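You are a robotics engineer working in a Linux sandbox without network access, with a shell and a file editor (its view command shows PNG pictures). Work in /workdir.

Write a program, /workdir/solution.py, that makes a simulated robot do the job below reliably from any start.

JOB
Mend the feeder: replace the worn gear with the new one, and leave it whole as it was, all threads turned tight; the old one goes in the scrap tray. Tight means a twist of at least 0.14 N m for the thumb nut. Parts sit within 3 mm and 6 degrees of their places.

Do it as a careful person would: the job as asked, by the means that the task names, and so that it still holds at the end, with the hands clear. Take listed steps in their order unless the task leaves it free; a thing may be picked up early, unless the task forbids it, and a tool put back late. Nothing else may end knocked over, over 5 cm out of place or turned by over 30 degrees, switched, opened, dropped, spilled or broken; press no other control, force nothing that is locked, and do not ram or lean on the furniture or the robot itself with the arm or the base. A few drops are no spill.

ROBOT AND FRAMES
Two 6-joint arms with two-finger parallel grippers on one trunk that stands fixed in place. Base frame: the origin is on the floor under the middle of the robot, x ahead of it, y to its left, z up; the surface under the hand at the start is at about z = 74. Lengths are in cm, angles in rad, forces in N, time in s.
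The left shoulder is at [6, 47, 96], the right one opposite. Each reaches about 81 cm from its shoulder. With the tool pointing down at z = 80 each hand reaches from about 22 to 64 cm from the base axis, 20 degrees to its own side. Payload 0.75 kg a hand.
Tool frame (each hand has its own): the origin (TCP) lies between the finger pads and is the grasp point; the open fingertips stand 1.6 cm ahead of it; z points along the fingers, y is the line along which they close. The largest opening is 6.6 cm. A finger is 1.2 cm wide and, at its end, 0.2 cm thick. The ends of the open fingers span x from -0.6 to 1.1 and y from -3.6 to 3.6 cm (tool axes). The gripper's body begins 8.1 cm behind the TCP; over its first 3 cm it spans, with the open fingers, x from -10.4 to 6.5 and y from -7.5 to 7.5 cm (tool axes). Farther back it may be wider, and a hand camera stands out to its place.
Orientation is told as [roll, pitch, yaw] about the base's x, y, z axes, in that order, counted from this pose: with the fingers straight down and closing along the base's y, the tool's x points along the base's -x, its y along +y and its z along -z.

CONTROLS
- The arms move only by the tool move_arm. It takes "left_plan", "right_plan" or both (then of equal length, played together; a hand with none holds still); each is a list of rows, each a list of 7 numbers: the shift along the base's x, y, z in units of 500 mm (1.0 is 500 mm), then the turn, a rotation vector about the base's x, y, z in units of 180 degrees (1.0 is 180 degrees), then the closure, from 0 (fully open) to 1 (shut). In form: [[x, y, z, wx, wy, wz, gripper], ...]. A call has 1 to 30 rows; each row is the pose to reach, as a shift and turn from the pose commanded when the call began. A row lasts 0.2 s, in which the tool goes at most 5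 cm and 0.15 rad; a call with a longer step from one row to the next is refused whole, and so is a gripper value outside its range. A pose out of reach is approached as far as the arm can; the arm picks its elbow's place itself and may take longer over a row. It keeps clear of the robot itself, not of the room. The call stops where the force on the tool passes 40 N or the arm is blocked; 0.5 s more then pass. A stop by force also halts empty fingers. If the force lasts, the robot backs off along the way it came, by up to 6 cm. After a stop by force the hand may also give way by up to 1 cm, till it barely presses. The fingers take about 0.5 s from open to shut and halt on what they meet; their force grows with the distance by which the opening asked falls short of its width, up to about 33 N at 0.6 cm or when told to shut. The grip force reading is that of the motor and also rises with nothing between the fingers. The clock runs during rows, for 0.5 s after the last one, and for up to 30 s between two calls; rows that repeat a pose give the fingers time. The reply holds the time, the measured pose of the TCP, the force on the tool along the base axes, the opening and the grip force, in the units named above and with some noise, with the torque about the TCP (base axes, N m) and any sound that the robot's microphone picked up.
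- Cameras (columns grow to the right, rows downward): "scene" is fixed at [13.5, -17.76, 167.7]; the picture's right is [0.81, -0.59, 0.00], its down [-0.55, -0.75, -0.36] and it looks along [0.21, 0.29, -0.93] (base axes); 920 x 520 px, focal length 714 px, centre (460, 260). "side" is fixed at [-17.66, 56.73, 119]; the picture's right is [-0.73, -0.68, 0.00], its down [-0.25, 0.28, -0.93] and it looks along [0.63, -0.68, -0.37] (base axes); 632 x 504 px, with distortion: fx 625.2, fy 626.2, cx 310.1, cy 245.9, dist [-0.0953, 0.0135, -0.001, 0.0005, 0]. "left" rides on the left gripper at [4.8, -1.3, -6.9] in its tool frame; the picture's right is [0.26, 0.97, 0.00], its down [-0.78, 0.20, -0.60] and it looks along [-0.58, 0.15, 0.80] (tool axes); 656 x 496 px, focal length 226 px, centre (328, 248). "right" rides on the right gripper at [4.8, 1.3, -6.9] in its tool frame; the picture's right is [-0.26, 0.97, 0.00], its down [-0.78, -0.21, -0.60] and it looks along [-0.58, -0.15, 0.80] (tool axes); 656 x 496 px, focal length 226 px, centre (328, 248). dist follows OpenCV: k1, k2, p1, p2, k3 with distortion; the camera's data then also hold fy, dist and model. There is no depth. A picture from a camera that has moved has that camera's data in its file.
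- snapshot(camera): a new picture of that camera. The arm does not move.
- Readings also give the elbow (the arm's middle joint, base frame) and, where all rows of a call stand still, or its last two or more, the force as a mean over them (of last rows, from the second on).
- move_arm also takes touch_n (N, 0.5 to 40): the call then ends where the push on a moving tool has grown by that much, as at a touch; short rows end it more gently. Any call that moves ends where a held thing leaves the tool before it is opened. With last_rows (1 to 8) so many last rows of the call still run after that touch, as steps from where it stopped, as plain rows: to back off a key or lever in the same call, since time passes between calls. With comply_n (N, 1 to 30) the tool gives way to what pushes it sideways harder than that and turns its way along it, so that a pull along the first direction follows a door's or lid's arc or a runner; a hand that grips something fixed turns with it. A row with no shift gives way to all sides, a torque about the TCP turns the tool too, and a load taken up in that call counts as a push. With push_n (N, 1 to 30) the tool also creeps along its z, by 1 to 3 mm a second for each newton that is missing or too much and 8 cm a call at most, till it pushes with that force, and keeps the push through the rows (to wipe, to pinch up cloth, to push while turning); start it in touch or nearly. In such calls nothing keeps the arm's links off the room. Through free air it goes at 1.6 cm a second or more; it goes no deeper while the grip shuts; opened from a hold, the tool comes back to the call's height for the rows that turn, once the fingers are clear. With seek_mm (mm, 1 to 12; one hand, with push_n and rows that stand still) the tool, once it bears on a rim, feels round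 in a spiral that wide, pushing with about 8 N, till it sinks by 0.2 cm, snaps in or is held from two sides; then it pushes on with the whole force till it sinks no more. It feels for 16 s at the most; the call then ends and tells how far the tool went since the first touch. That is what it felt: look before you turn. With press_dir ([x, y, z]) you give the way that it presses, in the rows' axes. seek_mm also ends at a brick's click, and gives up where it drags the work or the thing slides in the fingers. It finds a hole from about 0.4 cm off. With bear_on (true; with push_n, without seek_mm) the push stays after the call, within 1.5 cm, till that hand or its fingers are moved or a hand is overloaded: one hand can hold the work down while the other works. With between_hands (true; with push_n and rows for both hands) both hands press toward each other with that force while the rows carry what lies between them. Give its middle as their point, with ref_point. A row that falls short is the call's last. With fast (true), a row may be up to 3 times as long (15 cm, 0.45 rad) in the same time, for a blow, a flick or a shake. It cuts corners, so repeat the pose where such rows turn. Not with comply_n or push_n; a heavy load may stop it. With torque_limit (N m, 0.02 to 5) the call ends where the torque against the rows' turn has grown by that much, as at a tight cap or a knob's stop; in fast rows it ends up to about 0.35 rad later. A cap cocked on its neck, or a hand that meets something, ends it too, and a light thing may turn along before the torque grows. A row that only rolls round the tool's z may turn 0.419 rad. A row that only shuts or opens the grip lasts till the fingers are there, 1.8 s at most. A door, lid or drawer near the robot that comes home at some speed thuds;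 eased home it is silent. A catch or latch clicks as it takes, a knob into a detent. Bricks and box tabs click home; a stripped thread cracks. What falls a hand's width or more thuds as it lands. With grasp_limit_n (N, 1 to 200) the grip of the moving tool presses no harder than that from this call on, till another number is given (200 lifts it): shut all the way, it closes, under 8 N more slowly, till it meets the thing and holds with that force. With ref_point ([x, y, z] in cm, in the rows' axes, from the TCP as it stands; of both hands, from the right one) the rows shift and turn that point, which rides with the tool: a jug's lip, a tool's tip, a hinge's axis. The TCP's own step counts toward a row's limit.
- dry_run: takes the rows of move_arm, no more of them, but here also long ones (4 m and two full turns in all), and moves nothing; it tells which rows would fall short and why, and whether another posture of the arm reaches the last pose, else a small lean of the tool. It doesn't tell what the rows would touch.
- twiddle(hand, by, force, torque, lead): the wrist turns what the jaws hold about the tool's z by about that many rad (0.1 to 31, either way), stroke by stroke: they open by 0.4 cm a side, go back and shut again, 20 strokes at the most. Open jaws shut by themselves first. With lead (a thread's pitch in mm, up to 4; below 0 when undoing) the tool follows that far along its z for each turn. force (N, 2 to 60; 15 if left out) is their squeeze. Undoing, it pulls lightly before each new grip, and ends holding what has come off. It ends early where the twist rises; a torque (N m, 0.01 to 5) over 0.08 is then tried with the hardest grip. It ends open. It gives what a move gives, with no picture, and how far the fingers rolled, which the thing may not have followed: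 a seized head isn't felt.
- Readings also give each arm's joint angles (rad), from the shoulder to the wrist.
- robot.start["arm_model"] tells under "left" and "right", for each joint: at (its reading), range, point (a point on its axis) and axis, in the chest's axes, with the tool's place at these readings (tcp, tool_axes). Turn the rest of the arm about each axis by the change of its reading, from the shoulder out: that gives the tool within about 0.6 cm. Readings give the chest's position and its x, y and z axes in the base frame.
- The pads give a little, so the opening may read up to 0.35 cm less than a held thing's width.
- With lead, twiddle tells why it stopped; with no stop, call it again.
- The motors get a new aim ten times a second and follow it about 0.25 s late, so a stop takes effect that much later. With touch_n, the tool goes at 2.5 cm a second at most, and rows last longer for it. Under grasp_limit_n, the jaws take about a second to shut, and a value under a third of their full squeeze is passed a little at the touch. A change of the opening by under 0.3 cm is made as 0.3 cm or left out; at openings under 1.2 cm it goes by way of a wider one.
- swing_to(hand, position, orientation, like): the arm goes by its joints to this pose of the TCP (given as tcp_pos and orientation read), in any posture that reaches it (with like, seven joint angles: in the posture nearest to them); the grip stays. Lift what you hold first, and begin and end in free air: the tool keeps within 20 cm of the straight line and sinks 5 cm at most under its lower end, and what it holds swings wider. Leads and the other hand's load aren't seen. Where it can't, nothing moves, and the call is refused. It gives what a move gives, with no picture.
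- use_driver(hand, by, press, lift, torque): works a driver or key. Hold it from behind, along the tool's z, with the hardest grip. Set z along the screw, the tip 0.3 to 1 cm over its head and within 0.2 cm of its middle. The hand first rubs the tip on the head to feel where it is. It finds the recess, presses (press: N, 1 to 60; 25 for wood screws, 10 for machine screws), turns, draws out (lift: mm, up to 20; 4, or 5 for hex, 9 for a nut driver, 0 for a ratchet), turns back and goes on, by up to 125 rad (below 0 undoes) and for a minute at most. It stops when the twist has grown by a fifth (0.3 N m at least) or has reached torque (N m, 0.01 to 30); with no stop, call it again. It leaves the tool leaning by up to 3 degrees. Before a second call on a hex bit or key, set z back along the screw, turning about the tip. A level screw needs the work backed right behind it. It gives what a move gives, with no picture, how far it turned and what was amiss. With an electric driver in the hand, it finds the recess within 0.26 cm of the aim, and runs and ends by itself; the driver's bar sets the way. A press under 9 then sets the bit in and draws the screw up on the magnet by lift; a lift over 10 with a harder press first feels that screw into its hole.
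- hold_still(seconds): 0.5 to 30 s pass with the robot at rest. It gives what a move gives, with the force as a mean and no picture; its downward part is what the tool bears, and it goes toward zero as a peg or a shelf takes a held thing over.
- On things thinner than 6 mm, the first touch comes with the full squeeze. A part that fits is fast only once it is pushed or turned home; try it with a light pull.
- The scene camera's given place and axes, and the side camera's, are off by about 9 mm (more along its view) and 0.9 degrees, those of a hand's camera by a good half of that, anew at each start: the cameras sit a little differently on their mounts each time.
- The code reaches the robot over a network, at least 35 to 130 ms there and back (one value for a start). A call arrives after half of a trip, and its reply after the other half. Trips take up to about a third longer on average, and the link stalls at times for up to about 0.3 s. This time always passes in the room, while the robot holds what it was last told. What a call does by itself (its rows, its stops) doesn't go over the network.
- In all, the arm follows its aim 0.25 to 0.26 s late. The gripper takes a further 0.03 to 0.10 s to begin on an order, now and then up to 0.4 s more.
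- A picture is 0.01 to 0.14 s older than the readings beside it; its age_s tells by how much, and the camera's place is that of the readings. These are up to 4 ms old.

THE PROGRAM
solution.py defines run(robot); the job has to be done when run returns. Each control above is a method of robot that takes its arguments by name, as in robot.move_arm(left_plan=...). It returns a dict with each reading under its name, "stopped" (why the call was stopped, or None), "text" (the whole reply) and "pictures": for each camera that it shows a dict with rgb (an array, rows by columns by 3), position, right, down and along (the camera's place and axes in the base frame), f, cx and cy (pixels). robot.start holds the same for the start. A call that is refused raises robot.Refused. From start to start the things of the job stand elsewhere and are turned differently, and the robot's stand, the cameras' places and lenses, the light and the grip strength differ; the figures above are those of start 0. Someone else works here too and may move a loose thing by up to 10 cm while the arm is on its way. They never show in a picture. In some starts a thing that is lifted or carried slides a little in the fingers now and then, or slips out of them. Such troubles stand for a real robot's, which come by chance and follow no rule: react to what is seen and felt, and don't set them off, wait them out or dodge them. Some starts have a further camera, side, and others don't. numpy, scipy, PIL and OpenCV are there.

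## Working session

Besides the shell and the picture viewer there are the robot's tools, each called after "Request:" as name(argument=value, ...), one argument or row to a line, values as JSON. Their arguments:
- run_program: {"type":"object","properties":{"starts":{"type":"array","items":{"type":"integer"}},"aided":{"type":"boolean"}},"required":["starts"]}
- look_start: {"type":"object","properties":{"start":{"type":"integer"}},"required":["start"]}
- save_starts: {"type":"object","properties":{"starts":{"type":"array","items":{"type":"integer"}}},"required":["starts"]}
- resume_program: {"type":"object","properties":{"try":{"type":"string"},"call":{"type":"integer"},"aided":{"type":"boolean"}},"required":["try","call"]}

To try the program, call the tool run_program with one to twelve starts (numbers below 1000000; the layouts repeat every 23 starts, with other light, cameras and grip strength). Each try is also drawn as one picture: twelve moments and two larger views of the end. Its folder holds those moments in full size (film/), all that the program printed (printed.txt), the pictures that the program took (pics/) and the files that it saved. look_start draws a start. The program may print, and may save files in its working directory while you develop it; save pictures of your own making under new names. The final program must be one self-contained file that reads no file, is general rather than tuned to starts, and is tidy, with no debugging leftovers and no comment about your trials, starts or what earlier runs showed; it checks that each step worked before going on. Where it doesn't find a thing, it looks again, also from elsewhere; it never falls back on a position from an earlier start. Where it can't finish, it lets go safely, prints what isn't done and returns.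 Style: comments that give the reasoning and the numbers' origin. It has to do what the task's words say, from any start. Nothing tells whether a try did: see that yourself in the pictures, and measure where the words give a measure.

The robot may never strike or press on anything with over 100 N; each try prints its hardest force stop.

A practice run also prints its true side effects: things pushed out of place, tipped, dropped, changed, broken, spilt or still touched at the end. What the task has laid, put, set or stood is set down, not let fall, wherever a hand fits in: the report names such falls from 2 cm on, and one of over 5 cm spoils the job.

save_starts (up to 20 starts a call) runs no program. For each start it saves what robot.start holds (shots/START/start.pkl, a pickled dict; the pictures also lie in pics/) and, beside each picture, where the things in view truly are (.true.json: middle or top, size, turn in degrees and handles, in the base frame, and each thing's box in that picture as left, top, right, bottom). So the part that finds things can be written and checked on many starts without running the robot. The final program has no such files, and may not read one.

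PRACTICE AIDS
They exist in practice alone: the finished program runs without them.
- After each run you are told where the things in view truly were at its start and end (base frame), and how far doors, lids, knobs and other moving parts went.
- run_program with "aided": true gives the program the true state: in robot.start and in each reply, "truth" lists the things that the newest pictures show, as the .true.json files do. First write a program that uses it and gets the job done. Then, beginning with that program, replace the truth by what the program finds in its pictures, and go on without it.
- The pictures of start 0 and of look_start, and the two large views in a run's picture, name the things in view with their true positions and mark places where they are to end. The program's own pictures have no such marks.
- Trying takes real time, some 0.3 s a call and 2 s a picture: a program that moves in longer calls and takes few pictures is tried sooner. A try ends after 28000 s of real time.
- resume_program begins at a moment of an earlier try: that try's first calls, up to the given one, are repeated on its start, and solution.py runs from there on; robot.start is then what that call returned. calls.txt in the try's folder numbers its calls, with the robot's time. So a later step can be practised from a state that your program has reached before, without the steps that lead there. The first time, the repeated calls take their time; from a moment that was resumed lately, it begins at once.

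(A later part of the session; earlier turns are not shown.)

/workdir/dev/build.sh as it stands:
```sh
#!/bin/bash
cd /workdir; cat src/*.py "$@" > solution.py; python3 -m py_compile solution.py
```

```bash
cd /workdir; sed -n 1,400p src/50_job.py
```

```text
# ---------------------------------------------------------------- the job

CARRY = 11.4        # height of fingertips or a part's foot on the way: the whole feeder is 10 high
PAD = 0.25          # the middle of the pads' ends lies this far along the tool's x
TEETH = 1.94        # what the fingers read on a gear's teeth
LEAN = 38 * DEG     # leaned so far, the gripper's body is 1.5 cm over the bench
ASKEW = 10 * DEG    # a part that is so far off the fingers' axis would jam on its pin
PITCH = 0.08        # of the nut's thread
ASKED = 0.14        # N m on the nut
TIGHT = 0.21        # what it is turned to, as readings scatter by 0.03


def title(name):
    return PARTS[name].title if name in PARTS else 'scrap tray'


class Job:
    """Knows where everything is, and moves the parts one at a time.

    Places count from the feeder as the scene camera first shows it; each hand learns its own
    errors against that. A part is in `mounted`, in `loose`, in a hand, or else has to be sought.
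    """

    def __init__(self, robot):
        _J['job'] = self; robot = SPY(robot)  #dbg
        self.robot = robot
        self.hands = [Hand(robot, 'left'), Hand(robot, 'right')]
        self.active = None
        self.mounted, self.loose = ['worn', 'cover', 'nut', 'wheel'], {}
        self.last_seen, self.laid_with = {}, {}
        self.laid_for = {}      # the hands that are to take a part from where it has been laid
        self.tried = []         # the tool's poses in the tries to take the part that is now wanted
        self.blocked = []       # where a part could not be laid
        self.upset = None       # the thing with which a step has just gone wrong
        self.tight = self.snapped = False
        self.thread = 0.0       # how far the nut has been undone, rad
        self.twists = []        # what the wrist has read in running it down

    # ---- what is where

    def feeder_model(self, sharp=('cover',)):
        return FRAME + [Solid(piece.stuff, piece.points + PARTS[name].seat, piece.sharp and name in sharp)
                        for name in self.mounted for piece in solids(MODEL[name])]

    def bodies(self, but=None):
        """Everything on the bench as (model, pose)."""
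        bodies = [(FRAME, self.feeder)] + [(MODEL[name], self.seat(name)) for name in self.mounted if name != but]
        return bodies + [(MODEL[name], pose) for name, pose in self.loose.items() if name != but]

    def seat(self, name, height=None):
        x, y, z = PARTS[name].seat
        return self.feeder @ Pose([x, y, z if height is None else height])

    def forget(self, name):
        self.loose.pop(name, None)
        self.laid_for.pop(name, None)
        if name in self.mounted:
            self.mounted.remove(name)

    def survey(self):
        """A scene picture with both arms out of the way."""
        self.use(None)
        view = View(self.robot.snapshot(camera='scene')['pictures']['scene'])
        self.bench = Bench(view)
        KEEP('scene', view)  #dbg
        return view

    def find_feeder(self):
        """Look for the feeder with the scene camera, then with each hand's from over its half of the bench."""
        model = self.feeder_model(sharp=('cover', 'wheel'))
        for hand in (None, None, *self.hands):
            view = self.first_view = self.survey()
            self.first_bench, self.active, others = self.bench, hand, ()
            if hand:
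                hand.travel(pointing_down([42, 8 * hand.sign, BENCH + 26]))
                view, others = hand.look(), hand.in_the_way()
                KEEP('feeder', view, hand)  #dbg
            found = scan(view, self.bench, model, turns(360, 15), others)
            merit, pose = max(found, key=itemgetter(0), default=(0, None))
            LOG('feeder', merit, pose and pose.p, pose and pose.yaw / DEG)  #dbg
            if merit > 0.55:    # the feeder scores 0.7 or more, other things under 0.4
                self.feeder = upright([*pose.p[:2], BENCH], pose.yaw)
                self.homes = dict(feeder=(self.feeder.p, 11))       # places with a radius: see may_hold
                self.last_seen = dict(tray=self.feeder.p, new=self.feeder.p)
                return
        raise Trouble('the feeder is not to be seen')

    def may_hold(self, place):
        """Whether a thing of the job can be here: not amid what else stood on the bench at first."""
        near = [length((place - known)[:2]) < reach for known, reach in self.homes.values()]
        return len(near) < 3 or any(near) or self.first_bench.room[self.first_bench.cell(place)] > 0.5

    def shade_fits(self, view, name, pose):
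        pixel = view.project(pose @ middle_of(MODEL[name]) + 0.4 * UP)
        shade = np.median(tint(cv2.getRectSubPix(view.smooth, (9, 9), tuple(pixel)))[..., 2]) - self.bench.colour[2]
        darkest, brightest = SHADES.get(name, (-np.inf, np.inf))
        return darkest < shade < brightest

    def shows(self, view, name):
        """Whether a scene picture has a loose thing at its place: it matches by over 0.65, bare bench by under 0.45."""
        outline = Outline(view, MODEL[name], self.loose[name], self.bodies(but=name), fine=False)
        return outline.match(view, 4).max() > 0.55 and self.shade_fits(view, name, self.loose[name])

    def missing(self, view):
        """The loose things that a scene picture doesn't show at their places. They will have to be sought."""
        gone = [name for name in self.loose if not self.shows(view, name)]
        LOG('gone', gone)  #dbg
        for name in gone:
            self.forget(name)
        return gone

    def tried_at(self, place):
        return [tool for tool in self.tried if length((tool @ [0, 0, TIP] - place)[:2]) < 1.8]

    def sight(self, name, view, others, earlier=None):
        """Take the likeliest place of a thing in a view: near where it last was, and not where it was sought in vain.

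        What was not there in an earlier scene picture is likelier still, and may be lying on its side.
        """
        last, rests = self.last_seen[name], turns(dict(tray=90, cover=180).get(name, 1), 10)
        found = scan(view, self.bench, MODEL[name], rests, others)
        if earlier:
            rests += [resting(name, np.pi / 2, rest.yaw) for rest in turns(360, 30) if name in FALLEN]
            fresh = scan(view.changed_since(earlier), self.bench, MODEL[name], rests, others)
            found += [(merit + 0.15, pose) for merit, pose in fresh]
            found = [(merit, pose) for merit, pose in found if self.shade_fits(view, name, pose)]
        found = [(merit - np.interp(length((pose.p - last)[:2]), [0, 20, 60], [0, 0.08, 1])
                  - 0.15 * len(self.tried_at(pose.p)), pose)
                 for merit, pose in found if self.may_hold(pose.p)]
        merit, pose = max(found, key=itemgetter(0), default=(0, None))
        LOG('sight', name, [f'{m:.2f} {(p.p - self.feeder.p)[:2]}' for m, p in sorted(found, key=lambda e: -e[0])[:5]])  #dbg
        if merit < 0.45:    # a doubtful place is worth the close look that comes before any grasp
            return False
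        pose = upright([*(pose @ middle_of(MODEL[name]))[:2], BENCH], pose.yaw)
        # A part with no bare bench round it lies in the dish or the tray.
        around = pose @ (2.5 * np.array([rest.R[0] for rest in turns(360, 30)]))
        if name != 'tray' and self.bench.bare[self.bench.cell(around)].mean() < 0.2:
            pose = Pose(view.onto_level(pose.p, BENCH + FLOOR), pose.R)
        self.loose[name] = pose
        if name in ('tray', 'new'):
            self.homes.setdefault(name, (pose.p, 7))
        self.last_seen[name] = pose.p
        TRUTH(name, pose)  #dbg
        return True

    def seek(self, name):
        """Look for a thing with the scene camera, then with a hand's from three sides of its last place.

        A falling part may have knocked others away. Those are sought first, lest they be taken for it.
        """
        view = self.survey()
        if self.missing(view) or self.sight(name, view, self.bodies(), self.first_view):
            return
        last = self.last_seen[name]
        hand = self.choose(last, self.worker, 6 * DEG)
        self.use(hand)
        hand.set_opening(OPENING)
        for yaw in np.array([0, -90, 90]) * DEG:
            above = pointing_down([*last[:2], BENCH + 19], yaw) @ Pose([3, 0, 0])
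            self.approach(hand, hand.leaned(above)[0], 0)
            if self.sight(name, self.see(hand), self.bodies() + hand.in_the_way()):
                return
        failure = Mishap if self.tried else Trouble     # places that were given up get another chance
        self.tried = []
        raise failure(f'the {title(name)} is not to be seen')

    def see(self, hand):
        """A hand picture, from which the hand's errors and the sit of its load are brought up to date."""
        view = hand.look()
        hand.see_fixed(view, self.feeder_model(), self.feeder, [(MODEL[name], at) for name, at in self.loose.items()])
        if hand.held:
            hand.see_held(view, self.bodies())
            TRUTH(hand.held, hand.pose @ hand.grip)  #dbg
        KEEP(CALLER(hand), view, hand)  #dbg
        return view

    def spot(self, hand, view, name, reach):
        """Find a loose thing in a hand picture, near where it should be."""
        expected, others = self.loose.pop(name), self.bodies() + hand.in_the_way()
        pose, merit = make_out(view, name, expected, others, reach)
        LOG('spot', name, merit, 'tilt', pose.tilt / DEG, pose.p - self.feeder.p, 'moved', pose.p - expected.p)  #dbg
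        TRUTH(name, pose)  #dbg
        if merit < THERE:
            raise Mishap(f'the {title(name)} is not where it was')
        self.loose[name], self.last_seen[name] = pose, pose.p

    def sits(self, hand, view, name, height):
        """How far a part is seen over this height on its pin; None if it isn't seen there."""
        place, others = self.seat(name, height), self.bodies(but=name) + hand.in_the_way()
        starts = [place.shifted(UP * dz) for dz in (0, 0.4, -0.4)]
        fit = fit_part(view, name, starts, place, [0.05, 0.05, 0.5, 0.02, 0.02, 0.08], others)
        LOG('sits', name, fit.merit, fit.count, fit.pose.p - place.p)  #dbg
        TRUTH(name, fit.pose)  #dbg
        return fit.pose.p[2] - place.p[2] if fit.merit > THERE else None

    # ---- getting about

    def use(self, hand):
        """Only one arm is over the work at a time; the other waits at its own side, out of the scene picture."""
        if self.active not in (None, hand):
            rest = self.active
            rest.travel(rest.pose.shifted(UP * max(0, CARRY + 6 - rest.height)), self.parked(rest))
            rest.swing(rest.command)
        self.active = hand
        if hand and not hand.calibrated:
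            self.calibrate(hand)

    @staticmethod
    def parked(hand):
        return pointing_down([28, 45 * hand.sign, 100])

    def calibrate(self, hand):
        """Look at the fingers and the feeder from well above, then closer."""
        for back, aside, height in ((6, 0, 18), (9, 4, 20), (5, -3, 16), (10, 0, 24)):
            hand.set_opening(OPENING)
            hand.travel(pointing_down(self.feeder.p + [-back, aside * hand.sign, height]))
            view = hand.look()
            known = hand.see_fingers(view) and hand.see_fixed(view, self.feeder_model(), self.feeder)
            KEEP('calib', view, hand)  #dbg
            if known:
                hand.set_opening(3.0)
                hand.see_fingers(hand.look())
                hand.travel(pointing_down(self.feeder.p + [-4, 0, CARRY + TIP + 0.5]))
                view = hand.look()
                hand.calibrated = hand.see_fixed(view, self.feeder_model(), self.feeder)
                KEEP('calib', view, hand)  #dbg
                if hand.calibrated:
                    return
            hand.forget()
        raise Trouble(f'the {hand.side} camera does not show the feeder')

    def approach(self, hand, tool, height):
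        """Go over everything to a pose, but stay so far above it."""
        def aloft(pose):
            return pose.shifted(UP * max(0, CARRY - hand.height_at(pose)))
        hand.travel(aloft(hand.pose), aloft(tool), tool.shifted(UP * height))

    def clearance(self, tool, opening, but=None):
        """The least gap round the gripper. What else shows on the bench is taken to be 3 cm high."""
        own = gripper_points(opening)
        points, body = tool @ own, tool @ own[own[:, 2] < -5]
        high = body[:, 2] - BENCH
        gaps = [self.bench.gap(points), high.min(), np.maximum(high - 3, self.bench.room[self.bench.cell(body)]).min()]
        return min(gaps + [piece.gap(pose.inv() @ points) for model, pose in self.bodies(but)
                           for piece in solids(model) if piece.points[:, 2].max() > FLOOR])

    def stance(self, hand, tools, name, yaw, axis=UP):
        """The best of these tool poses, leaned as far as the reach asks.

        Room round the gripper counts most; then a tool along the part's axis, a lean that the pads
        can pivot with, and another side than in a try that failed; last the wished yaw. A part that is
        taken askew has to be laid down once more, which is only worth it with under 0.3 cm of room.
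        """
        def room(tool):
            return self.clearance(tool, self.opening(name), but=name)

        def cost(tool):
            failed = sum(abs(wrap(tool.yaw - other.yaw)) < 50 * DEG for other in self.tried_at(tool @ [0, 0, TIP]))
            askew = np.interp(angle_between(axis, -tool.R[:, 2]), [0, ASKEW, 2 * ASKEW, np.pi], [0, 1.4, 7.2, 29.5])
            return (np.interp(room(tool), [-5, 0, 1.5], [260, 9, 0]) + 100 * (not hand.attains(tool))
                    + askew + 12 * abs(tool.R[2, 1]) + 3 * abs(axis @ tool.R[:, 1])
                    + 5 * failed + axis[2] ** 2 * abs(wrap(tool.yaw - yaw)))

        best = min((hand.leaned(tool)[0] for tool in tools), key=cost)
        LOG('stance', name, 'yaw', best.yaw / DEG, 'lean', 180 - best.tilt / DEG, 'to axis', angle_between(axis, -best.R[:, 2]) / DEG, 'room', room(best), 'cost', cost(best))  #dbg
        if not hand.held:
            self.tried.append(best)
        # The shapes are known to some millimetres only. As the hand feels its way down, each try may dare more.
        if room(best) < -0.3 * max(len(self.tried), 1):
            raise Mishap(f'there is no room for the gripper at the {title(name)}')
        return best

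    def fallen(self, name):
        return name in self.loose and self.loose[name].tilt > 20 * DEG

    def opening(self, name):
        return PARTS[name].opening + 0.6 * self.fallen(name)

    @property
    def across(self):
        """The tool's yaw at the feeder: the fingers close across the cover, clear of the posts."""
        return self.feeder.yaw - np.pi / 2

    @staticmethod
    def grasp(name, place, yaw, pad=PAD):
        return pointing_down(place + UP * (PARTS[name].tips + TIP), yaw) @ Pose([-pad, 0, 0])

    # ---- taking

    def close_on(self, hand, name, tool):
        """Go down round a part and shut the fingers. On a gear's teeth they are too low: it is taken by its hub."""
        if not hand.slide(tool) and hand.height > hand.height_at(tool) + 0.5:
            raise Mishap(f'the fingers came down on something at the {title(name)}')
        for higher in (0, 0.3):
            hand.settle(tool.shifted(UP * higher), 0.1)
            hand.set_opening(-1)
            STATE(hand, 'shut', tool)  #dbg
            if abs(hand.width - PARTS[name].width) < 0.3 or self.fallen(name) and hand.width > 1.2:
                return
            if name not in ('worn', 'new') or abs(hand.width - TEETH) > 0.2:
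                break
            hand.set_opening(PARTS[name].opening)
        raise Mishap(f'the fingers have no proper hold of the {title(name)}')

    def hold(self, hand, name, place):
        """Note that the part has come into the hand; the pads have set it square between them.

        A round part has no turn of its own: it is given the one that it would have on the feeder.
        """
        grip, middle = hand.pose.inv() @ place, middle_of(MODEL[name])
        axis = grip.R[:, 2] * ([1, 0, 1] if abs(grip.R[1, 2]) < 0.7 else [0, 1, 0])
        R = grip.R if name == 'cover' else TOOL_DOWN @ turn(UP * np.pi / 2)
        R = turn_onto(R[:, 2], axis) @ R
        hand.held, hand.grip, hand.held_width = name, Pose(grip @ middle * [1, 0, 1] - R @ middle, R), hand.width
        self.forget(name)
        self.last_seen.pop(name, None)
        self.tried = []

    def reach_for(self, hand, name, tool):
        """Come down to just over a mounted part, looking on the way."""
        hand.set_opening(PARTS[name].opening)
        self.approach(hand, tool, 3.2)
        hand.swing(hand.command)
        self.see(hand)
        hand.slide(tool.shifted(UP * 1.6), 0.5)
        self.see(hand)

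    def take_off(self, hand, name):
        place = self.seat(name)
        if name == 'nut':
            self.unscrew(hand)
        else:
            tool = self.grasp(name, place.p, self.across)
            self.reach_for(hand, name, tool)
            self.close_on(hand, name, tool)
            self.hold(hand, name, place)
        # Push fits let go at up to 25 N; the arm stops at 40.
        if not hand.rise(PARTS[name].entry + 0.8 - hand.height, limit=35):
            self.let_go(hand)
            self.mounted.append(name)
            raise Mishap(f'the {title(name)} does not come off')

    def grasps(self, name):
        """The ways to take a loose part. A fallen one is taken by its middle, across its axis or by its ends."""
        place, pads = self.loose[name], [PAD, 0, TIP]
        yaws = self.across + np.arange(24) * np.pi / 12
        if not self.fallen(name):
            yaws = place.yaw + np.array([-1, 1]) * np.pi / 2 if name == 'cover' else yaws
            tools = [self.grasp(name, place.p, yaw) for yaw in yaws]
            return [tool.turned(turn(tool.R[:, 1] * pitch * DEG), pads) for tool in tools for pitch in (0, -20, 20)]
        yaws = yaws if place.tilt > 170 * DEG else place.yaw + np.arange(4) * np.pi / 2
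        middle, tools = place @ (middle_of(MODEL[name]) + 0.2 * UP), []
        for yaw in yaws:
            for pitch in np.linspace(-LEAN, LEAN, 9):
                tool = pointing_down(middle, yaw) @ Pose(R=turn([0, pitch, 0])) @ Pose([-PAD, 0, 0.45 - TIP])
                tips = (tool @ fingers(0)[0].points)[:, 2].min() - lowest(name, place)
                tools.append(tool.shifted(UP * max(0.25 - tips, 0)))
        return tools

    def pick_up(self, hand, name):
        """Take a loose part, if possible just as it was laid down, so that it keeps its turn.

        It is looked at twice on the way down. If it lies otherwise than thought, the hand stays empty for a new plan.
        """
        place = self.loose[name]
        plan = self.stance(hand, self.grasps(name), name, self.laid_with.get(name, self.across), place.R[:, 2])
        hand.set_opening(self.opening(name))
        self.approach(hand, plan, 3.8)
        hand.swing(hand.command)
        for reach, height in ((45, 1.8), (15, 0)):
            self.spot(hand, self.see(hand), name, reach)
            if angle_between(self.loose[name].R[:, 2], place.R[:, 2]) > 15 * DEG:
                self.tried.pop()
                return
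            tool = self.loose[name] @ place.inv() @ plan
            if height:
                if length((tool.p - hand.pose.p)[:2]) > 1.0:
                    hand.travel(tool.shifted(UP * 3.5))
                hand.slide(tool.shifted(UP * height), 0.5)
        self.close_on(hand, name, tool)
        self.hold(hand, name, self.loose[name])
        hand.rise(0.8)

    # ---- putting

    def let_go(self, hand):
        """Open where the hand is, and draw the fingers straight up off the part. Returns where that is left."""
        name, place = hand.held, hand.pose @ hand.grip
        hand.relax()
        hand.held = None
        hand.set_opening(PARTS[name].opening)
        STATE(hand, 'open')  #dbg
        hand.rise(1.2)
        hand.travel(hand.pose.shifted(UP * 2.2))
        return place

    def set_down(self, hand, tool):
        """Lower the load till the bench or the tray bears it."""
```

```bash
cd /workdir; sed -n 400,770p src/50_job.py
```

```text
        """Lower the load till the bench or the tray bears it."""
        name = hand.held
        hand.slide(tool.shifted(UP * 0.6), 0.5)
        if hand.slide(tool.shifted(-1.2 * UP)) or hand.height > hand.height_at(tool) + 0.7:
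            self.blocked.append(tool @ hand.grip.p)
            raise Mishap(f'the {title(name)} did not meet the ground where it should')
        level = lowest(name, tool @ hand.grip)
        place = self.let_go(hand)
        self.loose[name] = upright([*(place @ middle_of(MODEL[name]))[:2], level], place.yaw)
        self.last_seen[name], self.laid_with[name] = place.p, tool.yaw
        self.spot(hand, self.see(hand), name, 45)

    @staticmethod
    def laying(hand, spot, yaw, lean):
        """The tool's pose with its load on a spot, as upright as a lean of the tool up to this makes it."""
        axis = hand.grip.R[:, 2]
        pitch = np.clip(np.arctan2(axis[0], 1e-3 - axis[2]), -lean, lean)
        R = pointing_down(spot, yaw).R @ turn([0, pitch, 0]) @ hand.grip.R
        return Pose(spot) @ grounded(hand.held, R) @ hand.grip.inv()

    def free_spots(self, name, reachers):
        """Places on the bench for a part, the best first.

        It should have 3.5 cm of room for the fingers, lie within 56 cm of these hands' shoulders so that
        they needn't lean, keep off the bench's rim and the trunk, and be near the feeder but not behind it.
        """
        grid = Bench.GRID[::4, ::4].reshape(-1, 3)
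        room = self.bench.room[self.bench.cell(grid)]
        for other, at in self.loose.items():
            room = np.minimum(room, np.linalg.norm(grid - at.p, axis=1) - radius_of(MODEL[other]))
        for place in self.blocked:
            room = np.minimum(room, np.linalg.norm(grid - place, axis=1) - 2)
        room = room - radius_of(MODEL[name])
        far = np.max([hand.way_to(grid) for hand in reachers], axis=0)
        cost = (8 * np.maximum(3.5 - room, 0) + 1e3 * (room < 0.5) + 4 * np.maximum(far - 56, 0)
                + 2 * np.maximum(7 - self.bench.inland[self.bench.cell(grid)], 0)
                + 10 * np.maximum(TRUNK + 3.5 - grid[:, 0], 0)
                + np.linalg.norm(grid - self.feeder.p, axis=1) + np.maximum(grid[:, 0] - self.feeder.p[0], 0))
        return grid[np.argsort(cost)]

    def lay_aside(self, hand, reachers):
        """Lay the load on bare bench, where these hands can take it again with the tool upright.

        A fallen part was taken with the tool leaning one way and is laid with it leaning the other. So it
        drops onto its foot, or from its head onto its side; for that case there must be room to do this again.
        On a crowded bench less will do, down to a spot that takes a lean of 25 degrees to reach.
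        """
        name, twice = hand.held, hand.grip.tilt < 115 * DEG
        spots = self.free_spots(name, reachers)
        yaws = self.across + np.radians(sorted(range(-150, 181, 30), key=lambda angle: (angle % 90 > 0, abs(angle))))
        places = [*product(yaws, spots[:40]), *product(yaws, spots[40:240:4])]      # the best 40 cm2, then 200 more
        wishes = ((2.0, LEAN, twice, 0), (0.7, LEAN, twice, 0), (0.7, LEAN, False, 3), (0.7, 0.7 * LEAN, False, 9))
        for (margin, lean, again, stretch), (yaw, spot) in product(wishes, places):
            if any(other.way_to(spot) > EASY_REACH + stretch for other in reachers):
                continue
            tools = [self.laying(hand, spot, yaw, lean), self.laying(hand, spot, yaw, 0)]
            if again:
                tools.append(self.laying(hand, spot, yaw + np.pi, 0.75 * lean))
            if all(self.clearance(tool, PARTS[name].opening) > margin and hand.reaches(tool) for tool in tools):
                LOG('lay', name, spot - self.feeder.p, yaw / DEG, 'lean', 180 - tools[0].tilt / DEG, 'tilt', (tools[0] @ hand.grip).tilt / DEG, 'margin', margin, again, 'room', self.bench.room[self.bench.cell(spot)], 'ways', np.array([other.way_to(spot) for other in reachers]))  #dbg
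                self.approach(hand, tools[0], 2.5)
                self.see(hand)
                self.set_down(hand, self.laying(hand, spot, yaw, lean))
                self.laid_for[name] = reachers
                return
        raise Trouble('there is no room on the bench')

    def scrap(self, hand):
        """Stand the worn gear in the tray; in a far tray, 1.5 cm to the near side."""
        def aim(yaws):
            tray = self.loose['tray'].p + UP * FLOOR
            spot = tray + 1.5 * unit((hand.shoulder - tray) * [1, 1, 0]) * (hand.lean_at(tray) > 0)
            return self.stance(hand, [upright(spot, yaw) @ hand.grip.inv() for yaw in yaws], 'worn', self.across)

        tool = aim(self.feeder.yaw + np.arange(24) * np.pi / 12)
        self.approach(hand, tool, 5.0)
        self.spot(hand, self.see(hand), 'tray', 45)
        tool = aim([(tool @ hand.grip).yaw])
        hand.travel(tool.shifted(UP * 2.5))
        self.set_down(hand, tool)

    def off_pin(self, hand):
        """How far the load is seen beside and over the place where it should rest.

        In touch the links give, so the readings are up to 0.4 cm low; such a picture isn't kept in mind.
        """
        name, error, doubt = hand.held, hand.error, hand.doubt
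        hand.doubt = hand.widened([0.1, 0.1, 0.3])
        self.see(hand)
        miss = hand.pose @ hand.point - self.seat(name, PARTS[name].rests).p
        hand.error, hand.doubt = error, doubt
        LOG('put_on', name, 'aside', length(miss[:2]), 'over', miss[2])  #dbg
        return length(miss[:2]), miss[2]

    def put_on(self, hand):
        """Thread the load onto its pin. If it stays on the tip, the hole is felt for; then it is aimed anew."""
        name, part = hand.held, PARTS[hand.held]
        down = 0.27 if name == 'new' else 0.2       # a seated part may look this high; little of the gear shows

        def at(height):
            return self.seat(name, height) @ upright([0, 0, 0], spin) @ hand.grip.inv()

        spin = np.pi * (abs(wrap((self.feeder @ hand.grip.inv()).yaw - self.across)) > np.pi / 2)
        self.approach(hand, at(part.entry), 2.0)
        self.see(hand)
        for wide in (3, 4, 6):
            hand.slide(at(part.entry + 0.9))
            self.see(hand)
            hand.slide(at(part.entry + 0.35))
            hand.settle(at(part.entry + 0.35))
            hand.heard.clear()
            hand.slide(at(part.rests - 0.9), 0.25, 8)
            aside, over = self.off_pin(hand)
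            if aside < 0.45 and over > down:
                hand.feel(wide)
                aside, over = self.off_pin(hand)
            if aside < 0.45 and over <= down:   # beside its pin, a part is 0.8 cm off at the least
                break
            hand.relax()
            hand.rise(part.entry + 1.2 - hand.height, 25)
        else:
            raise Mishap(f'the {part.title} does not go on')
        if name == 'wheel':
            hand.slide(hand.pose.shifted(-0.6 * UP), 0.25, 20, until='snap')
        self.let_go(hand)
        self.snapped = name == 'wheel' and 'snap' in hand.heard
        self.mounted.append(name)
        if self.sits(hand, self.see(hand), name, part.rests) is None:
            raise Mishap(f'the {part.title} has not stayed on')

    def press_wheel(self, hand):
        """Press on the wheel with the shut fingers till it snaps, or bears well over the 25 N that a push fit takes."""
        top = pointing_down(self.seat('wheel').p + UP * (1.6 + TIP), self.across) @ Pose([-PAD, 0, 0])
        self.approach(hand, top, 1.5)
        hand.set_opening(0.2)
        hand.swing(hand.command)
        self.see(hand)
        hand.heard.clear()
        hand.slide(top.shifted(-1.0 * UP), 0.25, 33, until='snap')
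        borne = hand.bearing
        hand.relax()
        hand.travel(top.shifted(UP * 2))
        self.snapped = 'snap' in hand.heard or borne > 33
        if not self.snapped:
            raise Mishap('the feed wheel has not snapped on')

    # ---- the thumb nut

    def nut_height(self):
        return PARTS['nut'].seat[2] + np.clip(PITCH * self.thread / (2 * np.pi), 0, 0.5)

    def grip_nut(self, hand, roll):
        """From just over the nut, roll the wrist to this angle and take the nut on the wrist's axis."""
        hand.roll(roll - hand.rolled)
        tool = self.grasp('nut', self.seat('nut', self.nut_height()).p, hand.pose.yaw, pad=0)
        self.close_on(hand, 'nut', tool)

    def release_nut(self, hand):
        hand.relax()
        hand.set_opening(PARTS['nut'].opening)

    def unscrew(self, hand):
        """Turn the nut back stroke by stroke, till a light pull lifts it. Its 0.5 cm of thread take about seven."""
        self.reach_for(hand, 'nut', self.grasp('nut', self.seat('nut').p, self.across, pad=0))
        for _ in range(16):
            self.grip_nut(hand, -STROKE)
            start = hand.rolled
            hand.roll(STROKE - start)
            self.thread += hand.rolled - start
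            STATE(hand, f'undone {self.thread:.1f}')  #dbg
            place = self.seat('nut', self.nut_height())
            held = hand.pose.inv() @ place
            if hand.rise(0.7, limit=10):
                self.hold(hand, 'nut', hand.pose @ held)
                return
            self.release_nut(hand)
        raise Trouble('the thumb nut does not come off')

    def turn_nut(self, hand, angle):
        """Turn the gripped nut clockwise, and tell the twist beyond the wrist's friction.

        That friction is the usual reading, as the nut runs freely nearly all the way.
        """
        hand.roll(-angle)
        self.thread -= angle
        self.twists.append(hand.twist)
        LOG(f'  screw #{_J["n"]} {self.thread:.2f} tw {hand.twist:.2f} over {hand.twist - np.median(self.twists[:30]):.2f} w {hand.width} B {hand.bearing:.1f} z {hand.height:.2f}')  #dbg
        return hand.twist - np.median(self.twists[:30])

    def stroke_down(self, hand):
        """One stroke; True if it ended early on the nut's twist. Once the nut bears, that grows by 0.7 N m per rad.

        Over 0.07 N m is more than the readings' scatter, and the steps are then short. Pads that slip
        would walk off the nut after a radian, so 0.7 rad under such a twist end the stroke too.
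        """
        self.grip_nut(hand, STROKE)
        hand.slide(hand.pose.shifted(-0.6 * UP), 0.1, 5)    # the thread only takes under a light push
        over, hard = [0.0] * 7, False
        while hand.rolled > 0.1 - STROKE and not hard:
            # The last stroke of undoing may have been idle, so the seat can come that much earlier.
            angle = 0.1 if max(over[-3:]) > 0.07 else 0.25 if self.thread < 2 * STROKE + 1 else 1.0
            over.append(self.turn_nut(hand, min(angle, hand.rolled + STROKE)))
            hard = np.median(over[-3:]) >= TIGHT or over[-7] > 0.07 and np.mean(over[-7:]) > 0.07
        self.release_nut(hand)
        return hard

    def screw_down(self, hand):
        """Run the nut down till it is hard to turn, see that it is down, and try its twist with a fresh grip."""
        tool = self.grasp('nut', self.seat('nut', self.nut_height()).p, self.across, pad=0)
        self.reach_for(hand, 'nut', tool)
        if not any(self.stroke_down(hand) for _ in range(12)):
            raise Mishap('the thumb nut does not get tight')
        hand.rise(1.5)
        hand.roll(hand.sign * hand.angles_for(tool)[5] - hand.rolled)
        gap = self.sits(hand, self.see(hand), 'nut', None)
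        if gap is None or gap > 0.15:
            raise Mishap('the thumb nut is hard to turn, but not down')
        self.grip_nut(hand, hand.rolled)
        # The pads may slide for 0.3 rad, over half a lobe of the nut, before the twist builds up.
        self.tight = any(self.turn_nut(hand, 0.05) >= ASKED + 0.03 for _ in range(7))
        LOG('PROBE', self.twists[-1] - np.median(self.twists[:30]))  #dbg
        self.release_nut(hand)
        hand.rise(1.5)
        if not self.tight:
            raise Mishap('the twist on the thumb nut reads too low with a fresh grip')

    # ---- the steps

    def choose_worker(self):
        """The hand nearer to the feeder does the work there.

        The scene camera may be 3 cm off, and from 59 cm on each one more leans the tool by 3 degrees.
        So a close call at full stretch is left to the hands' own cameras.
        """
        def way(hand):
            return max(hand.way_to(self.seat(name).p) for name in ('nut', 'wheel'))

        first, second = sorted(self.hands, key=way)
        self.use(first)
        if way(first) > max(EASY_REACH, way(second) - 3):
            self.use(second)
        self.worker = min((hand for hand in self.hands if hand.calibrated), key=way)
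        LOG('WORKER', self.worker.side, [(hand.side, round(way(hand), 1), hand.calibrated) for hand in self.hands])  #dbg

    def choose(self, place, first, lean):
        """The hand for a place: `first`, unless it would lean more than this and the other is better off."""
        second = self.hands[first is self.hands[0]]
        return first if first.lean_at(place) <= max(lean, second.lean_at(place) + 3 * DEG) else second

    def recover(self):
        """After a mishap, get the hand clear. A part that was on the feeder or in the hand may now be on its pin."""
        name, hand = self.upset, self.active
        if hand and hand.held:
            hand.relax()
            hand.rise(1.5, 30)
        elif hand:
            place, was_up = hand.pose.p, name not in self.last_seen
            if hand.closure == 1:
                hand.set_opening(PARTS[name].opening)
            hand.rise(1.0)
            hand.travel(hand.pose.shifted(UP * max(0, CARRY - hand.height)))
            hand.swing(hand.command)
            on_pin = was_up and hand is self.worker and length((place - self.seat(name).p)[:2]) < 5
            if on_pin:
                hand.set_opening(PARTS[name].opening)
                hand.travel(self.grasp(name, self.seat(name, CARRY).p, self.across))
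                on_pin = self.sits(hand, self.see(hand), name, PARTS[name].seat[2]) is not None
            self.forget(name)
            if on_pin:
                self.mounted.append(name)
            else:
                self.last_seen.setdefault(name, place)
        self.upset = None

    def move(self, name, goal):
        """Bring a part to the 'bench', the 'tray' or the 'feeder'. What one hand can't reach, the other hands on."""
        giver = self.choose(self.loose['tray'].p, self.worker, 12 * DEG) if goal == 'tray' else self.worker
        if name in self.mounted:
            taker = self.worker
        else:
            taker = giver if giver in self.laid_for.get(name, ()) else self.choose(self.loose[name].p, giver, 6 * DEG)
        self.use(taker)
        (self.take_off if name in self.mounted else self.pick_up)(taker, name)
        if not taker.held:
            return
        askew = taker.holds_fallen or goal == 'feeder' and taker.grip.tilt < np.pi - ASKEW
        if taker is not giver:
            self.lay_aside(taker, self.hands)
        elif goal == 'bench' or askew:
            self.lay_aside(giver, [giver])
        else:
            (self.scrap if goal == 'tray' else self.put_on)(giver)

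    def fasten(self, name):
        self.use(self.worker)
        (self.screw_down if name == 'nut' else self.press_wheel)(self.worker)

    def scrapped(self):
        both = 'tray' in self.loose and 'worn' in self.loose
        return both and np.abs(self.loose['tray'].inv() @ self.loose['worn'].p)[:2].max() < 4.6

    def to_do(self):
        """What is not done yet, in its order, as (words, thing, step)."""
        held = {hand.held: hand for hand in self.hands if hand.held}
        steps = [('get clear of', self.upset, self.recover)] if self.upset else []
        steps += [('lay down', name, partial(self.lay_aside, hand, [hand])) for name, hand in held.items()]
        steps += [('find', name, partial(self.seek, name)) for name in ('tray', 'cover', 'wheel', 'new', 'worn', 'nut')
                  if name not in [*self.mounted, *self.loose, *held]]
        stripping = 'worn' in self.mounted
        if stripping:
            steps += [('take off', name, partial(self.move, name, 'bench')) for name in self.mounted[:0:-1]]
        if not self.scrapped():
            steps.append(('scrap', 'worn', partial(self.move, 'worn', 'tray')))
        for name in ('new', 'cover', 'nut', 'wheel'):
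            if stripping or name not in self.mounted:
                steps.append(('put on', name, partial(self.move, name, 'feeder')))
            if name in ('nut', 'wheel') and not (self.tight if name == 'nut' else self.snapped):
                steps.append(('fasten', name, partial(self.fasten, name)))
        return steps

    def run(self):
        for hand in self.hands:
            hand.swing(hand.angles_for(self.parked(hand)))
        self.find_feeder()
        for name in ('tray', 'new'):
            self.sight(name, self.first_view, self.bodies())
        self.choose_worker()
        tries = Counter()
        while self.to_do() or self.missing(self.survey()):      # that last look also clears the hands
            words, name, step = self.to_do()[0]
            tries[words, name] += 1
            if tries[words, name] > 16:
                raise Trouble(f'all tries to {words} the {title(name)} have failed')
            try:
                LOG('MOVE', words, name, f'#{_J.get("n")}')  #dbg
                step()
            except (Mishap, self.robot.Refused) as mishap:
                print(f'Trying again: {mishap}.')
                LOG('MISHAP', mishap, f'#{_J.get("n")}')  #dbg
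                self.upset = name
        LOG('DONE', f'#{_J.get("n")}')  #dbg

    def withdraw(self):
        """End with empty hands, clear of the work. A load that can't be laid anywhere is lowered till it is borne."""
        hand = self.active
        if hand and hand.held:
            hand.slide(hand.pose.shifted(-UP * (hand.height + 1)))
            self.let_go(hand)
        elif hand:
            hand.rise(1.0)
        self.use(None)


def run(robot):
    job = Job(robot)
    try:
        job.run()
    except (Trouble, Mishap, robot.Refused) as trouble:
        print(f'Not finished: {trouble}.')
        print('Not done:', '; '.join(f'{words} the {title(name)}' for words, name, _ in job.to_do()))
        LOG('FAILED', trouble)  #dbg
        with suppress(Mishap, robot.Refused):
            job.withdraw()
```

```bash
cd /workdir; dev/build.sh; ls runs | tail -3; ls runs/046* | head -30; cat dev/kv.py dev/pm.py dev/brief.py
```

```text
046_start2056
046_start2057
046_start2058
runs/046_start2047:
calls.txt
film
film.png
pics
printed.txt
solution.py

runs/046_start2048:
calls.txt
film
film.png
pics
printed.txt
solution.py

runs/046_start2049:
calls.txt
film
film.png
pics
printed.txt
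solution.py

runs/046_start2050:
calls.txt
film
film.png
pics
printed.txt
"""kv.py out cols scale crop files... : montage of k*.pkl; env OV=1 overlays the model"""
import sys, os, pickle, glob, numpy as np, cv2
OFFLINE=True
exec(''.join(open(f).read() for f in sorted(glob.glob('/workdir/src/[0-3]*.py'))))
def load(fn):
    d=pickle.load(open(fn,'rb'))
    if 'jpg' in d: d['rgb']=cv2.imdecode(d['jpg'],1)
    p,R=d['cam']
    v=View(dict(rgb=d['rgb'],f=d['f'],cx=d['centre'][0]+.5,cy=d['centre'][1]+.5,position=p,right=R[:,0],down=R[:,1],along=R[:,2]))
    return d,v
def bodies_of(d):
    bodies=[]
    if 'tool' in d: bodies.append((fingers(d['width']),Pose(*d['tool'])))
    if d.get('held'): bodies.append((MODEL[d['held']],Pose(*d['tool'])@Pose(*d['grip'])))
    if 'F' in d:
        F=Pose(*d['F']); bodies.append((FRAME,F))
        for n in d.get('on',[]): bodies.append((MODEL[n],F@Pose(PARTS[n].seat)))
    for n,p in d.get('loose',{}).items(): bodies.append((MODEL[n],Pose(*p)))
    return bodies
if __name__=='__main__':
    out,cols,scale,crop=sys.argv[1],int(sys.argv[2]),float(sys.argv[3]),sys.argv[4]
    ims=[]
    for fn in sys.argv[5:]:
        d,v=load(fn)
        im=d['rgb'].copy()
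        x0,y0,x1,y1=(0,0,im.shape[1],im.shape[0]) if crop=='-' else map(int,crop.split(','))
        im=cv2.resize(im[y0:y1,x0:x1],None,fx=scale,fy=scale,interpolation=cv2.INTER_CUBIC if scale>=1 else cv2.INTER_AREA)
        if os.environ.get('OV'):
            bodies=bodies_of(d)
            for i,(m,p) in enumerate(bodies):
                m=[Solid(s.stuff,s.points,s.sharp or s.stuff=='steel') if isinstance(s,Solid) else s for s in m]
                try: o=Outline(v,m,p,bodies[:i]+bodies[i+1:])
                except Exception as e: continue
                for u in o.pixels:
                    cv2.circle(im,tuple(np.round(((u+.5)-[x0,y0])*scale-.5).astype(int).tolist()),0 if scale<3 else 1,(0,255,0),-1)
        cv2.putText(im,fn.split('/')[-2].split('_')[-1][5:]+' '+os.path.basename(fn)[:-4],(4,14),0,0.45,(255,255,0),1)
        ims.append(im)
    h,w=max(i.shape[0] for i in ims),max(i.shape[1] for i in ims)
    ims=[np.pad(i,((0,h-i.shape[0]),(0,w-i.shape[1]),(0,0))) for i in ims]
    while len(ims)%cols: ims.append(ims[0]*0)
    cv2.imwrite(out,np.vstack([np.hstack(ims[i:i+cols]) for i in range(0,len(ims),cols)])[...,::-1])
"""pm.py out cols scale crop files: montage of plain pictures"""
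import sys, os, cv2, numpy as np
out,cols,scale,crop=sys.argv[1],int(sys.argv[2]),float(sys.argv[3]),sys.argv[4]
ims=[]
for fn in sys.argv[5:]:
    im=cv2.imread(fn)
    if crop!='-' : x0,y0,x1,y1=map(int,crop.split(',')); im=im[y0:y1,x0:x1]
    im=cv2.resize(im,None,fx=scale,fy=scale,interpolation=cv2.INTER_CUBIC if scale>=1 else cv2.INTER_AREA)
    cv2.putText(im,os.path.basename(fn)[:-4],(4,14),0,0.5,(0,255,255),1); ims.append(im)
h,w=max(i.shape[0] for i in ims),max(i.shape[1] for i in ims)
ims=[np.pad(i,((0,h-i.shape[0]),(0,w-i.shape[1]),(0,0))) for i in ims]
while len(ims)%cols: ims.append(ims[0]*0)
cv2.imwrite(out,np.vstack([np.hstack(ims[i:i+cols]) for i in range(0,len(ims),cols)]))
"""brief.py NNN: verdict per start from the logs' last truth"""
import sys, glob, pickle, re, numpy as np
for r in sorted(glob.glob(f'/workdir/runs/{sys.argv[1]}_start*'), key=lambda s: int(s.split('start')[1])):
    log = open(r + '/log.txt').read()
    end = re.findall(r'^(?:DONE|FAILED).*', log, re.M)
    puts = ' '.join(f'{n}:{a}/{o}' for n, a, o in re.findall(r'^put_on (\w+) aside (\S+) over (\S+)', log, re.M))
    print('==', r.split('/')[-1], int(r.split('start')[1]) % 23, end, puts, re.findall(r'^PROBE (\S+)', log, re.M))
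    for l in re.findall(r'^(?:MISHAP|NOTE).*', log, re.M):
        if not re.search(r"None \['heard: (pop|snap)'\]|since the first touch", l): print('     ', l[:170])
```

Request:
run_program(
  starts=[2056,2052,2055,2049],
  aided=true,
)

```text
start 2056: the program ran to its end; ended at 44 s after 20 calls; force stops 0; side effects: none; picture: runs/047_start2056/film.png
truly, at the start (base frame, cm): new gear middle [29.9, 15.5, 75.4], turned -106.0 degrees; feeder cover middle [46.0, 10.0, 81.6], turned -90.0 degrees; thumb nut middle [46.0, 6.7, 82.7], turned -90.0 degrees; feed wheel middle [46.0, 10.0, 83.2], turned -90.0 degrees; worn gear middle [46.0, 10.0, 80.0], turned -90.0 degrees; scrap tray top [43.6, -6.0, 74.4], turned -31.0 degrees; scrap tray middle [43.6, -6.0, 75.1], turned -31.0 degrees; spares dish middle [29.9, 15.5, 74.6], turned -106.0 degrees; blue fuse middle [42.5, 40.2, 75.8], turned -90.0 degrees; terminal block middle [48.0, 40.2, 75.8], turned -90.0 degrees; red fuse middle [42.5, 45.8, 75.8], turned -90.0 degrees; module stand middle [48.0, 43.0, 74.7], turned -90.0 degrees; terminal block middle [48.0, 45.8, 75.8], turned -90.0 degrees; memory card middle [53.5, 43.0, 76.2], turned -90.0 degrees; feeder leaflet middle [70.0, 16.4, 87.3], turned -86.0 degrees
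truly, at the end (base frame, cm): new gear middle [29.9, 15.5, 75.4], turned -106.0 degrees; feeder cover middle [46.0, 10.0, 81.6], turned -90.0 degrees; thumb nut middle [46.0, 6.7, 82.7], turned -90.0 degrees; feed wheel middle [46.0, 10.0, 83.2], turned -90.0 degrees; worn gear middle [46.0, 10.0, 80.0], turned -90.0 degrees; scrap tray top [43.6, -6.0, 74.4], turned -31.0 degrees; red fuse middle [42.5, 45.8, 75.8], turned -90.0 degrees; blue fuse middle [42.5, 40.2, 75.8], turned -90.0 degrees; terminal block middle [48.0, 45.8, 75.8], turned -90.0 degrees; terminal block middle [48.0, 40.2, 75.8], turned -90.0 degrees; fan bridge middle [32.0, 64.0, 74.7], turned -87.0 degrees; module stand middle [48.0, 43.0, 74.7], turned -90.0 degrees; memory card middle [53.5, 43.0, 76.2], turned -90.0 degrees; printer controller middle [48.5, 64.0, 76.5], turned -90.0 degrees; spares dish middle [29.9, 15.5, 74.6], turned -106.0 degrees
Not finished: the left camera does not show the feeder.
Not done: take off the feed wheel; take off the thumb nut; take off the cover; scrap the worn gear; put on the new gear; put on the cover; put on the thumb nut; fasten the thumb nut; put on the feed wheel; fasten the feed wheel

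start 2052: the program ran to its end; ended at 1143 s after 1016 calls; force stops 0; side effects: none; picture: runs/047_start2052/film.png
truly, at the start (base frame, cm): new gear middle [28.0, 16.0, 75.4], turned -65.0 degrees; feeder cover middle [41.0, 5.0, 81.6], turned -90.0 degrees; thumb nut middle [41.0, 1.7, 82.7], turned -90.0 degrees; feed wheel middle [41.0, 5.0, 83.2], turned -90.0 degrees; worn gear middle [41.0, 5.0, 80.0], turned -90.0 degrees; scrap tray top [31.5, 1.2, 74.4], turned -85.0 degrees; scrap tray middle [31.5, 1.2, 75.1], turned -85.0 degrees; blue fuse middle [37.5, 35.2, 75.8], turned -90.0 degrees; terminal block middle [43.0, 35.2, 75.8], turned -90.0 degrees; spares dish middle [28.0, 16.0, 74.6], turned -65.0 degrees; red fuse middle [37.5, 40.8, 75.8], turned -90.0 degrees; terminal block middle [43.0, 40.8, 75.8], turned -90.0 degrees; memory card middle [48.5, 38.0, 76.2], turned -90.0 degrees; module stand middle [43.0, 38.0, 74.7], turned -90.0 degrees; feeder leaflet middle [64.0, 6.4, 87.3], turned -100.0 degrees
truly, at the end (base frame, cm): new gear middle [41.0, 5.0, 80.0], turned -64.0 degrees; feeder cover middle [41.0, 5.0, 81.6], turned -90.0 degrees; thumb nut middle [41.0, 1.7, 82.7], turned 96.0 degrees; feed wheel middle [41.0, 5.0, 83.2], turned -79.0 degrees; worn gear middle [31.6, 1.1, 75.4], turned -84.0 degrees; scrap tray top [31.5, 1.2, 74.4], turned -85.0 degrees; red fuse middle [37.5, 40.8, 75.8], turned -90.0 degrees; blue fuse middle [37.5, 35.2, 75.8], turned -90.0 degrees; terminal block middle [43.0, 40.8, 75.8], turned -90.0 degrees; terminal block middle [43.0, 35.2, 75.8], turned -90.0 degrees; fan bridge middle [27.0, 59.0, 74.7], turned -87.0 degrees; module stand middle [43.0,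 38.0, 74.7], turned -90.0 degrees; memory card middle [48.5, 38.0, 76.2], turned -90.0 degrees; printer controller middle [43.5, 59.0, 76.5], turned -90.0 degrees; spares dish middle [28.0, 16.0, 74.6], turned -65.0 degrees; stepper driver middle [38.5, 76.6, 75.7], turned -86.0 degrees
Trying again: the cover is not where it was.
Trying again: the fingers have no proper hold of the thumb nut.
Trying again: the left wrist was stopped.
Trying again: the fingers have no proper hold of the thumb nut.
Trying again: the left wrist was stopped.
Trying again: the left wrist was stopped.
Trying again: the left wrist was stopped.
Trying again: the fingers have no proper hold of the thumb nut.
Trying again: the left wrist was stopped.
Trying again: the left wrist was stopped.

start 2055: the program ran to its end; ended at 754 s after 684 calls; force stops 0; side effects: none; picture: runs/047_start2055/film.png
truly, at the start (base frame, cm): new gear middle [30.3, 11.9, 75.4], turned -108.0 degrees; feeder cover middle [41.0, 0.0, 81.6], turned -90.0 degrees; thumb nut middle [41.0, -3.3, 82.7], turned -90.0 degrees; feed wheel middle [41.0, 0.0, 83.2], turned -90.0 degrees; worn gear middle [41.0, 0.0, 80.0], turned -90.0 degrees; scrap tray top [35.7, -16.1, 74.4], turned -76.0 degrees; scrap tray middle [35.7, -16.1, 75.1], turned -76.0 degrees; spares dish middle [30.3, 11.9, 74.6], turned -108.0 degrees; blue fuse middle [37.5, 30.2, 75.8], turned -90.0 degrees; terminal block middle [43.0, 30.2, 75.8], turned -90.0 degrees; red fuse middle [37.5, 35.8, 75.8], turned -90.0 degrees; feeder leaflet middle [66.6, 1.1, 87.3], turned -89.0 degrees; module stand middle [43.0, 33.0, 74.7], turned -90.0 degrees; terminal block middle [43.0, 35.8, 75.8], turned -90.0 degrees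; memory card middle [48.5, 33.0, 76.2], turned -90.0 degrees
truly, at the end (base frame, cm): new gear middle [41.0, 0.0, 80.0], turned -108.0 degrees; feeder cover middle [41.0, 0.0, 81.6], turned -90.0 degrees; thumb nut middle [41.0, -3.3, 82.7], turned 94.0 degrees; feed wheel middle [41.0, 0.0, 83.2], turned -90.0 degrees; worn gear middle [35.6, -16.0, 75.4], turned -90.0 degrees; scrap tray top [35.7, -16.1, 74.4], turned -76.0 degrees; fan bridge middle [27.0, 54.0, 74.7], turned -87.0 degrees; red fuse middle [37.5, 35.8, 75.8], turned -90.0 degrees; terminal block middle [43.0, 35.8, 75.8], turned -90.0 degrees; blue fuse middle [37.5, 30.2, 75.8], turned -90.0 degrees; printer controller middle [43.5, 54.0, 76.5], turned -90.0 degrees; terminal block middle [43.0, 30.2, 75.8], turned -90.0 degrees; module stand middle [43.0, 33.0, 74.7], turned -90.0 degrees; memory card middle [48.5, 33.0, 76.2], turned -90.0 degrees; stepper driver middle [38.5, 71.6, 75.7], turned -86.0 degrees; scrap tray middle [35.7, -16.1, 75.1], turned -76.0 degrees

start 2049: the program ran to its end; ended at 681 s after 639 calls; force stops 0; side effects: none; picture: runs/047_start2049/film.png
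truly, at the start (base frame, cm): new gear middle [33.4, 24.8, 75.4], turned -58.0 degrees; feeder cover middle [41.0, 15.0, 81.6], turned -90.0 degrees; thumb nut middle [41.0, 11.7, 82.7], turned -90.0 degrees; feed wheel middle [41.0, 15.0, 83.2], turned -90.0 degrees; worn gear middle [41.0, 15.0, 80.0], turned -90.0 degrees; scrap tray top [34.8, 4.7, 74.4], turned -79.0 degrees; terminal block middle [43.0, 45.2, 75.8], turned -90.0 degrees; blue fuse middle [37.5, 45.2, 75.8], turned -90.0 degrees; terminal block middle [43.0, 50.8, 75.8], turned -90.0 degrees; memory card middle [48.5, 48.0, 76.2], turned -90.0 degrees; red fuse middle [37.5, 50.8, 75.8], turned -90.0 degrees; module stand middle [43.0, 48.0, 74.7], turned -90.0 degrees; scrap tray middle [34.8, 4.7, 75.1], turned -79.0 degrees; spares dish middle [33.4, 24.8, 74.6], turned -58.0 degrees; printer controller middle [43.5, 69.0, 76.5], turned -90.0 degrees; feeder leaflet middle [65.9, 22.3, 87.3], turned -90.0 degrees
truly, at the end (base frame, cm): new gear middle [41.0, 15.0, 80.0], turned -57.0 degrees; feeder cover middle [41.1, 15.0, 81.6], turned -90.0 degrees; thumb nut middle [41.0, 11.7, 82.7], turned -146.0 degrees; feed wheel middle [41.0, 15.0, 83.2], turned -89.0 degrees; worn gear middle [34.9, 4.6, 75.4], turned -90.0 degrees; scrap tray top [34.8, 4.6, 74.4], turned -79.0 degrees; blue fuse middle [37.5, 45.2, 75.8], turned -90.0 degrees; red fuse middle [37.5, 50.8, 75.8], turned -90.0 degrees; terminal block middle [43.0, 45.2, 75.8], turned -90.0 degrees; terminal block middle [43.0, 50.8, 75.8], turned -90.0 degrees; module stand middle [43.0, 48.0, 74.7], turned -90.0 degrees; memory card middle [48.5, 48.0, 76.2], turned -90.0 degrees; spares dish middle [33.4, 24.8,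 74.6], turned -58.0 degrees; printer controller middle [43.5, 69.0, 76.5], turned -90.0 degrees
```

```bash
cd /workdir; ls runs | tail -5; cat runs/047_start2056/log.txt; ls runs/047_start2056; OV=1 python3 dev/kv.py v/a2056.png 2 1 - runs/047_start2056/k*_calib.pkl
```

```text
046_start2058
047_start2049
047_start2052
047_start2055
047_start2056
PIC k001_scene
feeder 0.80 [47.74  8.97 74.  ] -0.34
sight tray ['0.84 [ -2.57 -16.25]', '0.84 [ -2.57 -16.25]']
sight new ['0.81 [-16.5    5.72]', '0.58 [-16.83   5.6 ]', '0.30 [-12.07   8.17]', '0.22 [-18.82   9.97]', '0.21 [ 8.05 33.82]']
      TRUE new [-16.1    5.5    0.41] est-true [-0.48  0.21 -0.01] yaw -106.00 tilt 0 est tilt 0.00
fingers left 0.15 13 [-1.16 -1.1  -0.2   0.   -0.   -0.  ]
PIC k002_calib
fingers left 0.49 40 [-0.74  0.69 -0.75 -0.    0.    0.  ]
PIC k003_calib
fingers left 0.59 57 [-1.14 -0.8   0.24 -0.   -0.    0.01]
PIC k004_calib
fingers left 0.47 46 [-1.16  0.17  0.34  0.01 -0.   -0.01]
PIC k005_calib
FAILED the left camera does not show the feeder
   step #16 p [-10.     0.41  22.24] off [-0.26  0.26] lean [ 0.4 -0.6] B -4.0 F [1 0] tw -0.07 w 6.60 q2 1.13 lead [  7 -32 -26   2  10   4]
   step #17 p [-9.99  0.3  22.93] off [-0.25  0.14] lean [ 0.3 -0.5] B -2.9 F [-1  2] tw -0.10 w 6.60 q2 1.11 lead [  5 -28 -25   1   3   2]
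   step #18 p [-9.91  0.18 23.16] off [-0.17  0.02] lean [-0.  -0.2] B -4.6 F [1 0] tw -0.11 w 6.60 q2 1.10 lead [  4 -29 -29   1   7   1]
calls.txt
film
film.png
k001_scene.pkl
k002_calib.pkl
k003_calib.pkl
k004_calib.pkl
k005_calib.pkl
log.txt
pics
printed.txt
solution.py
```

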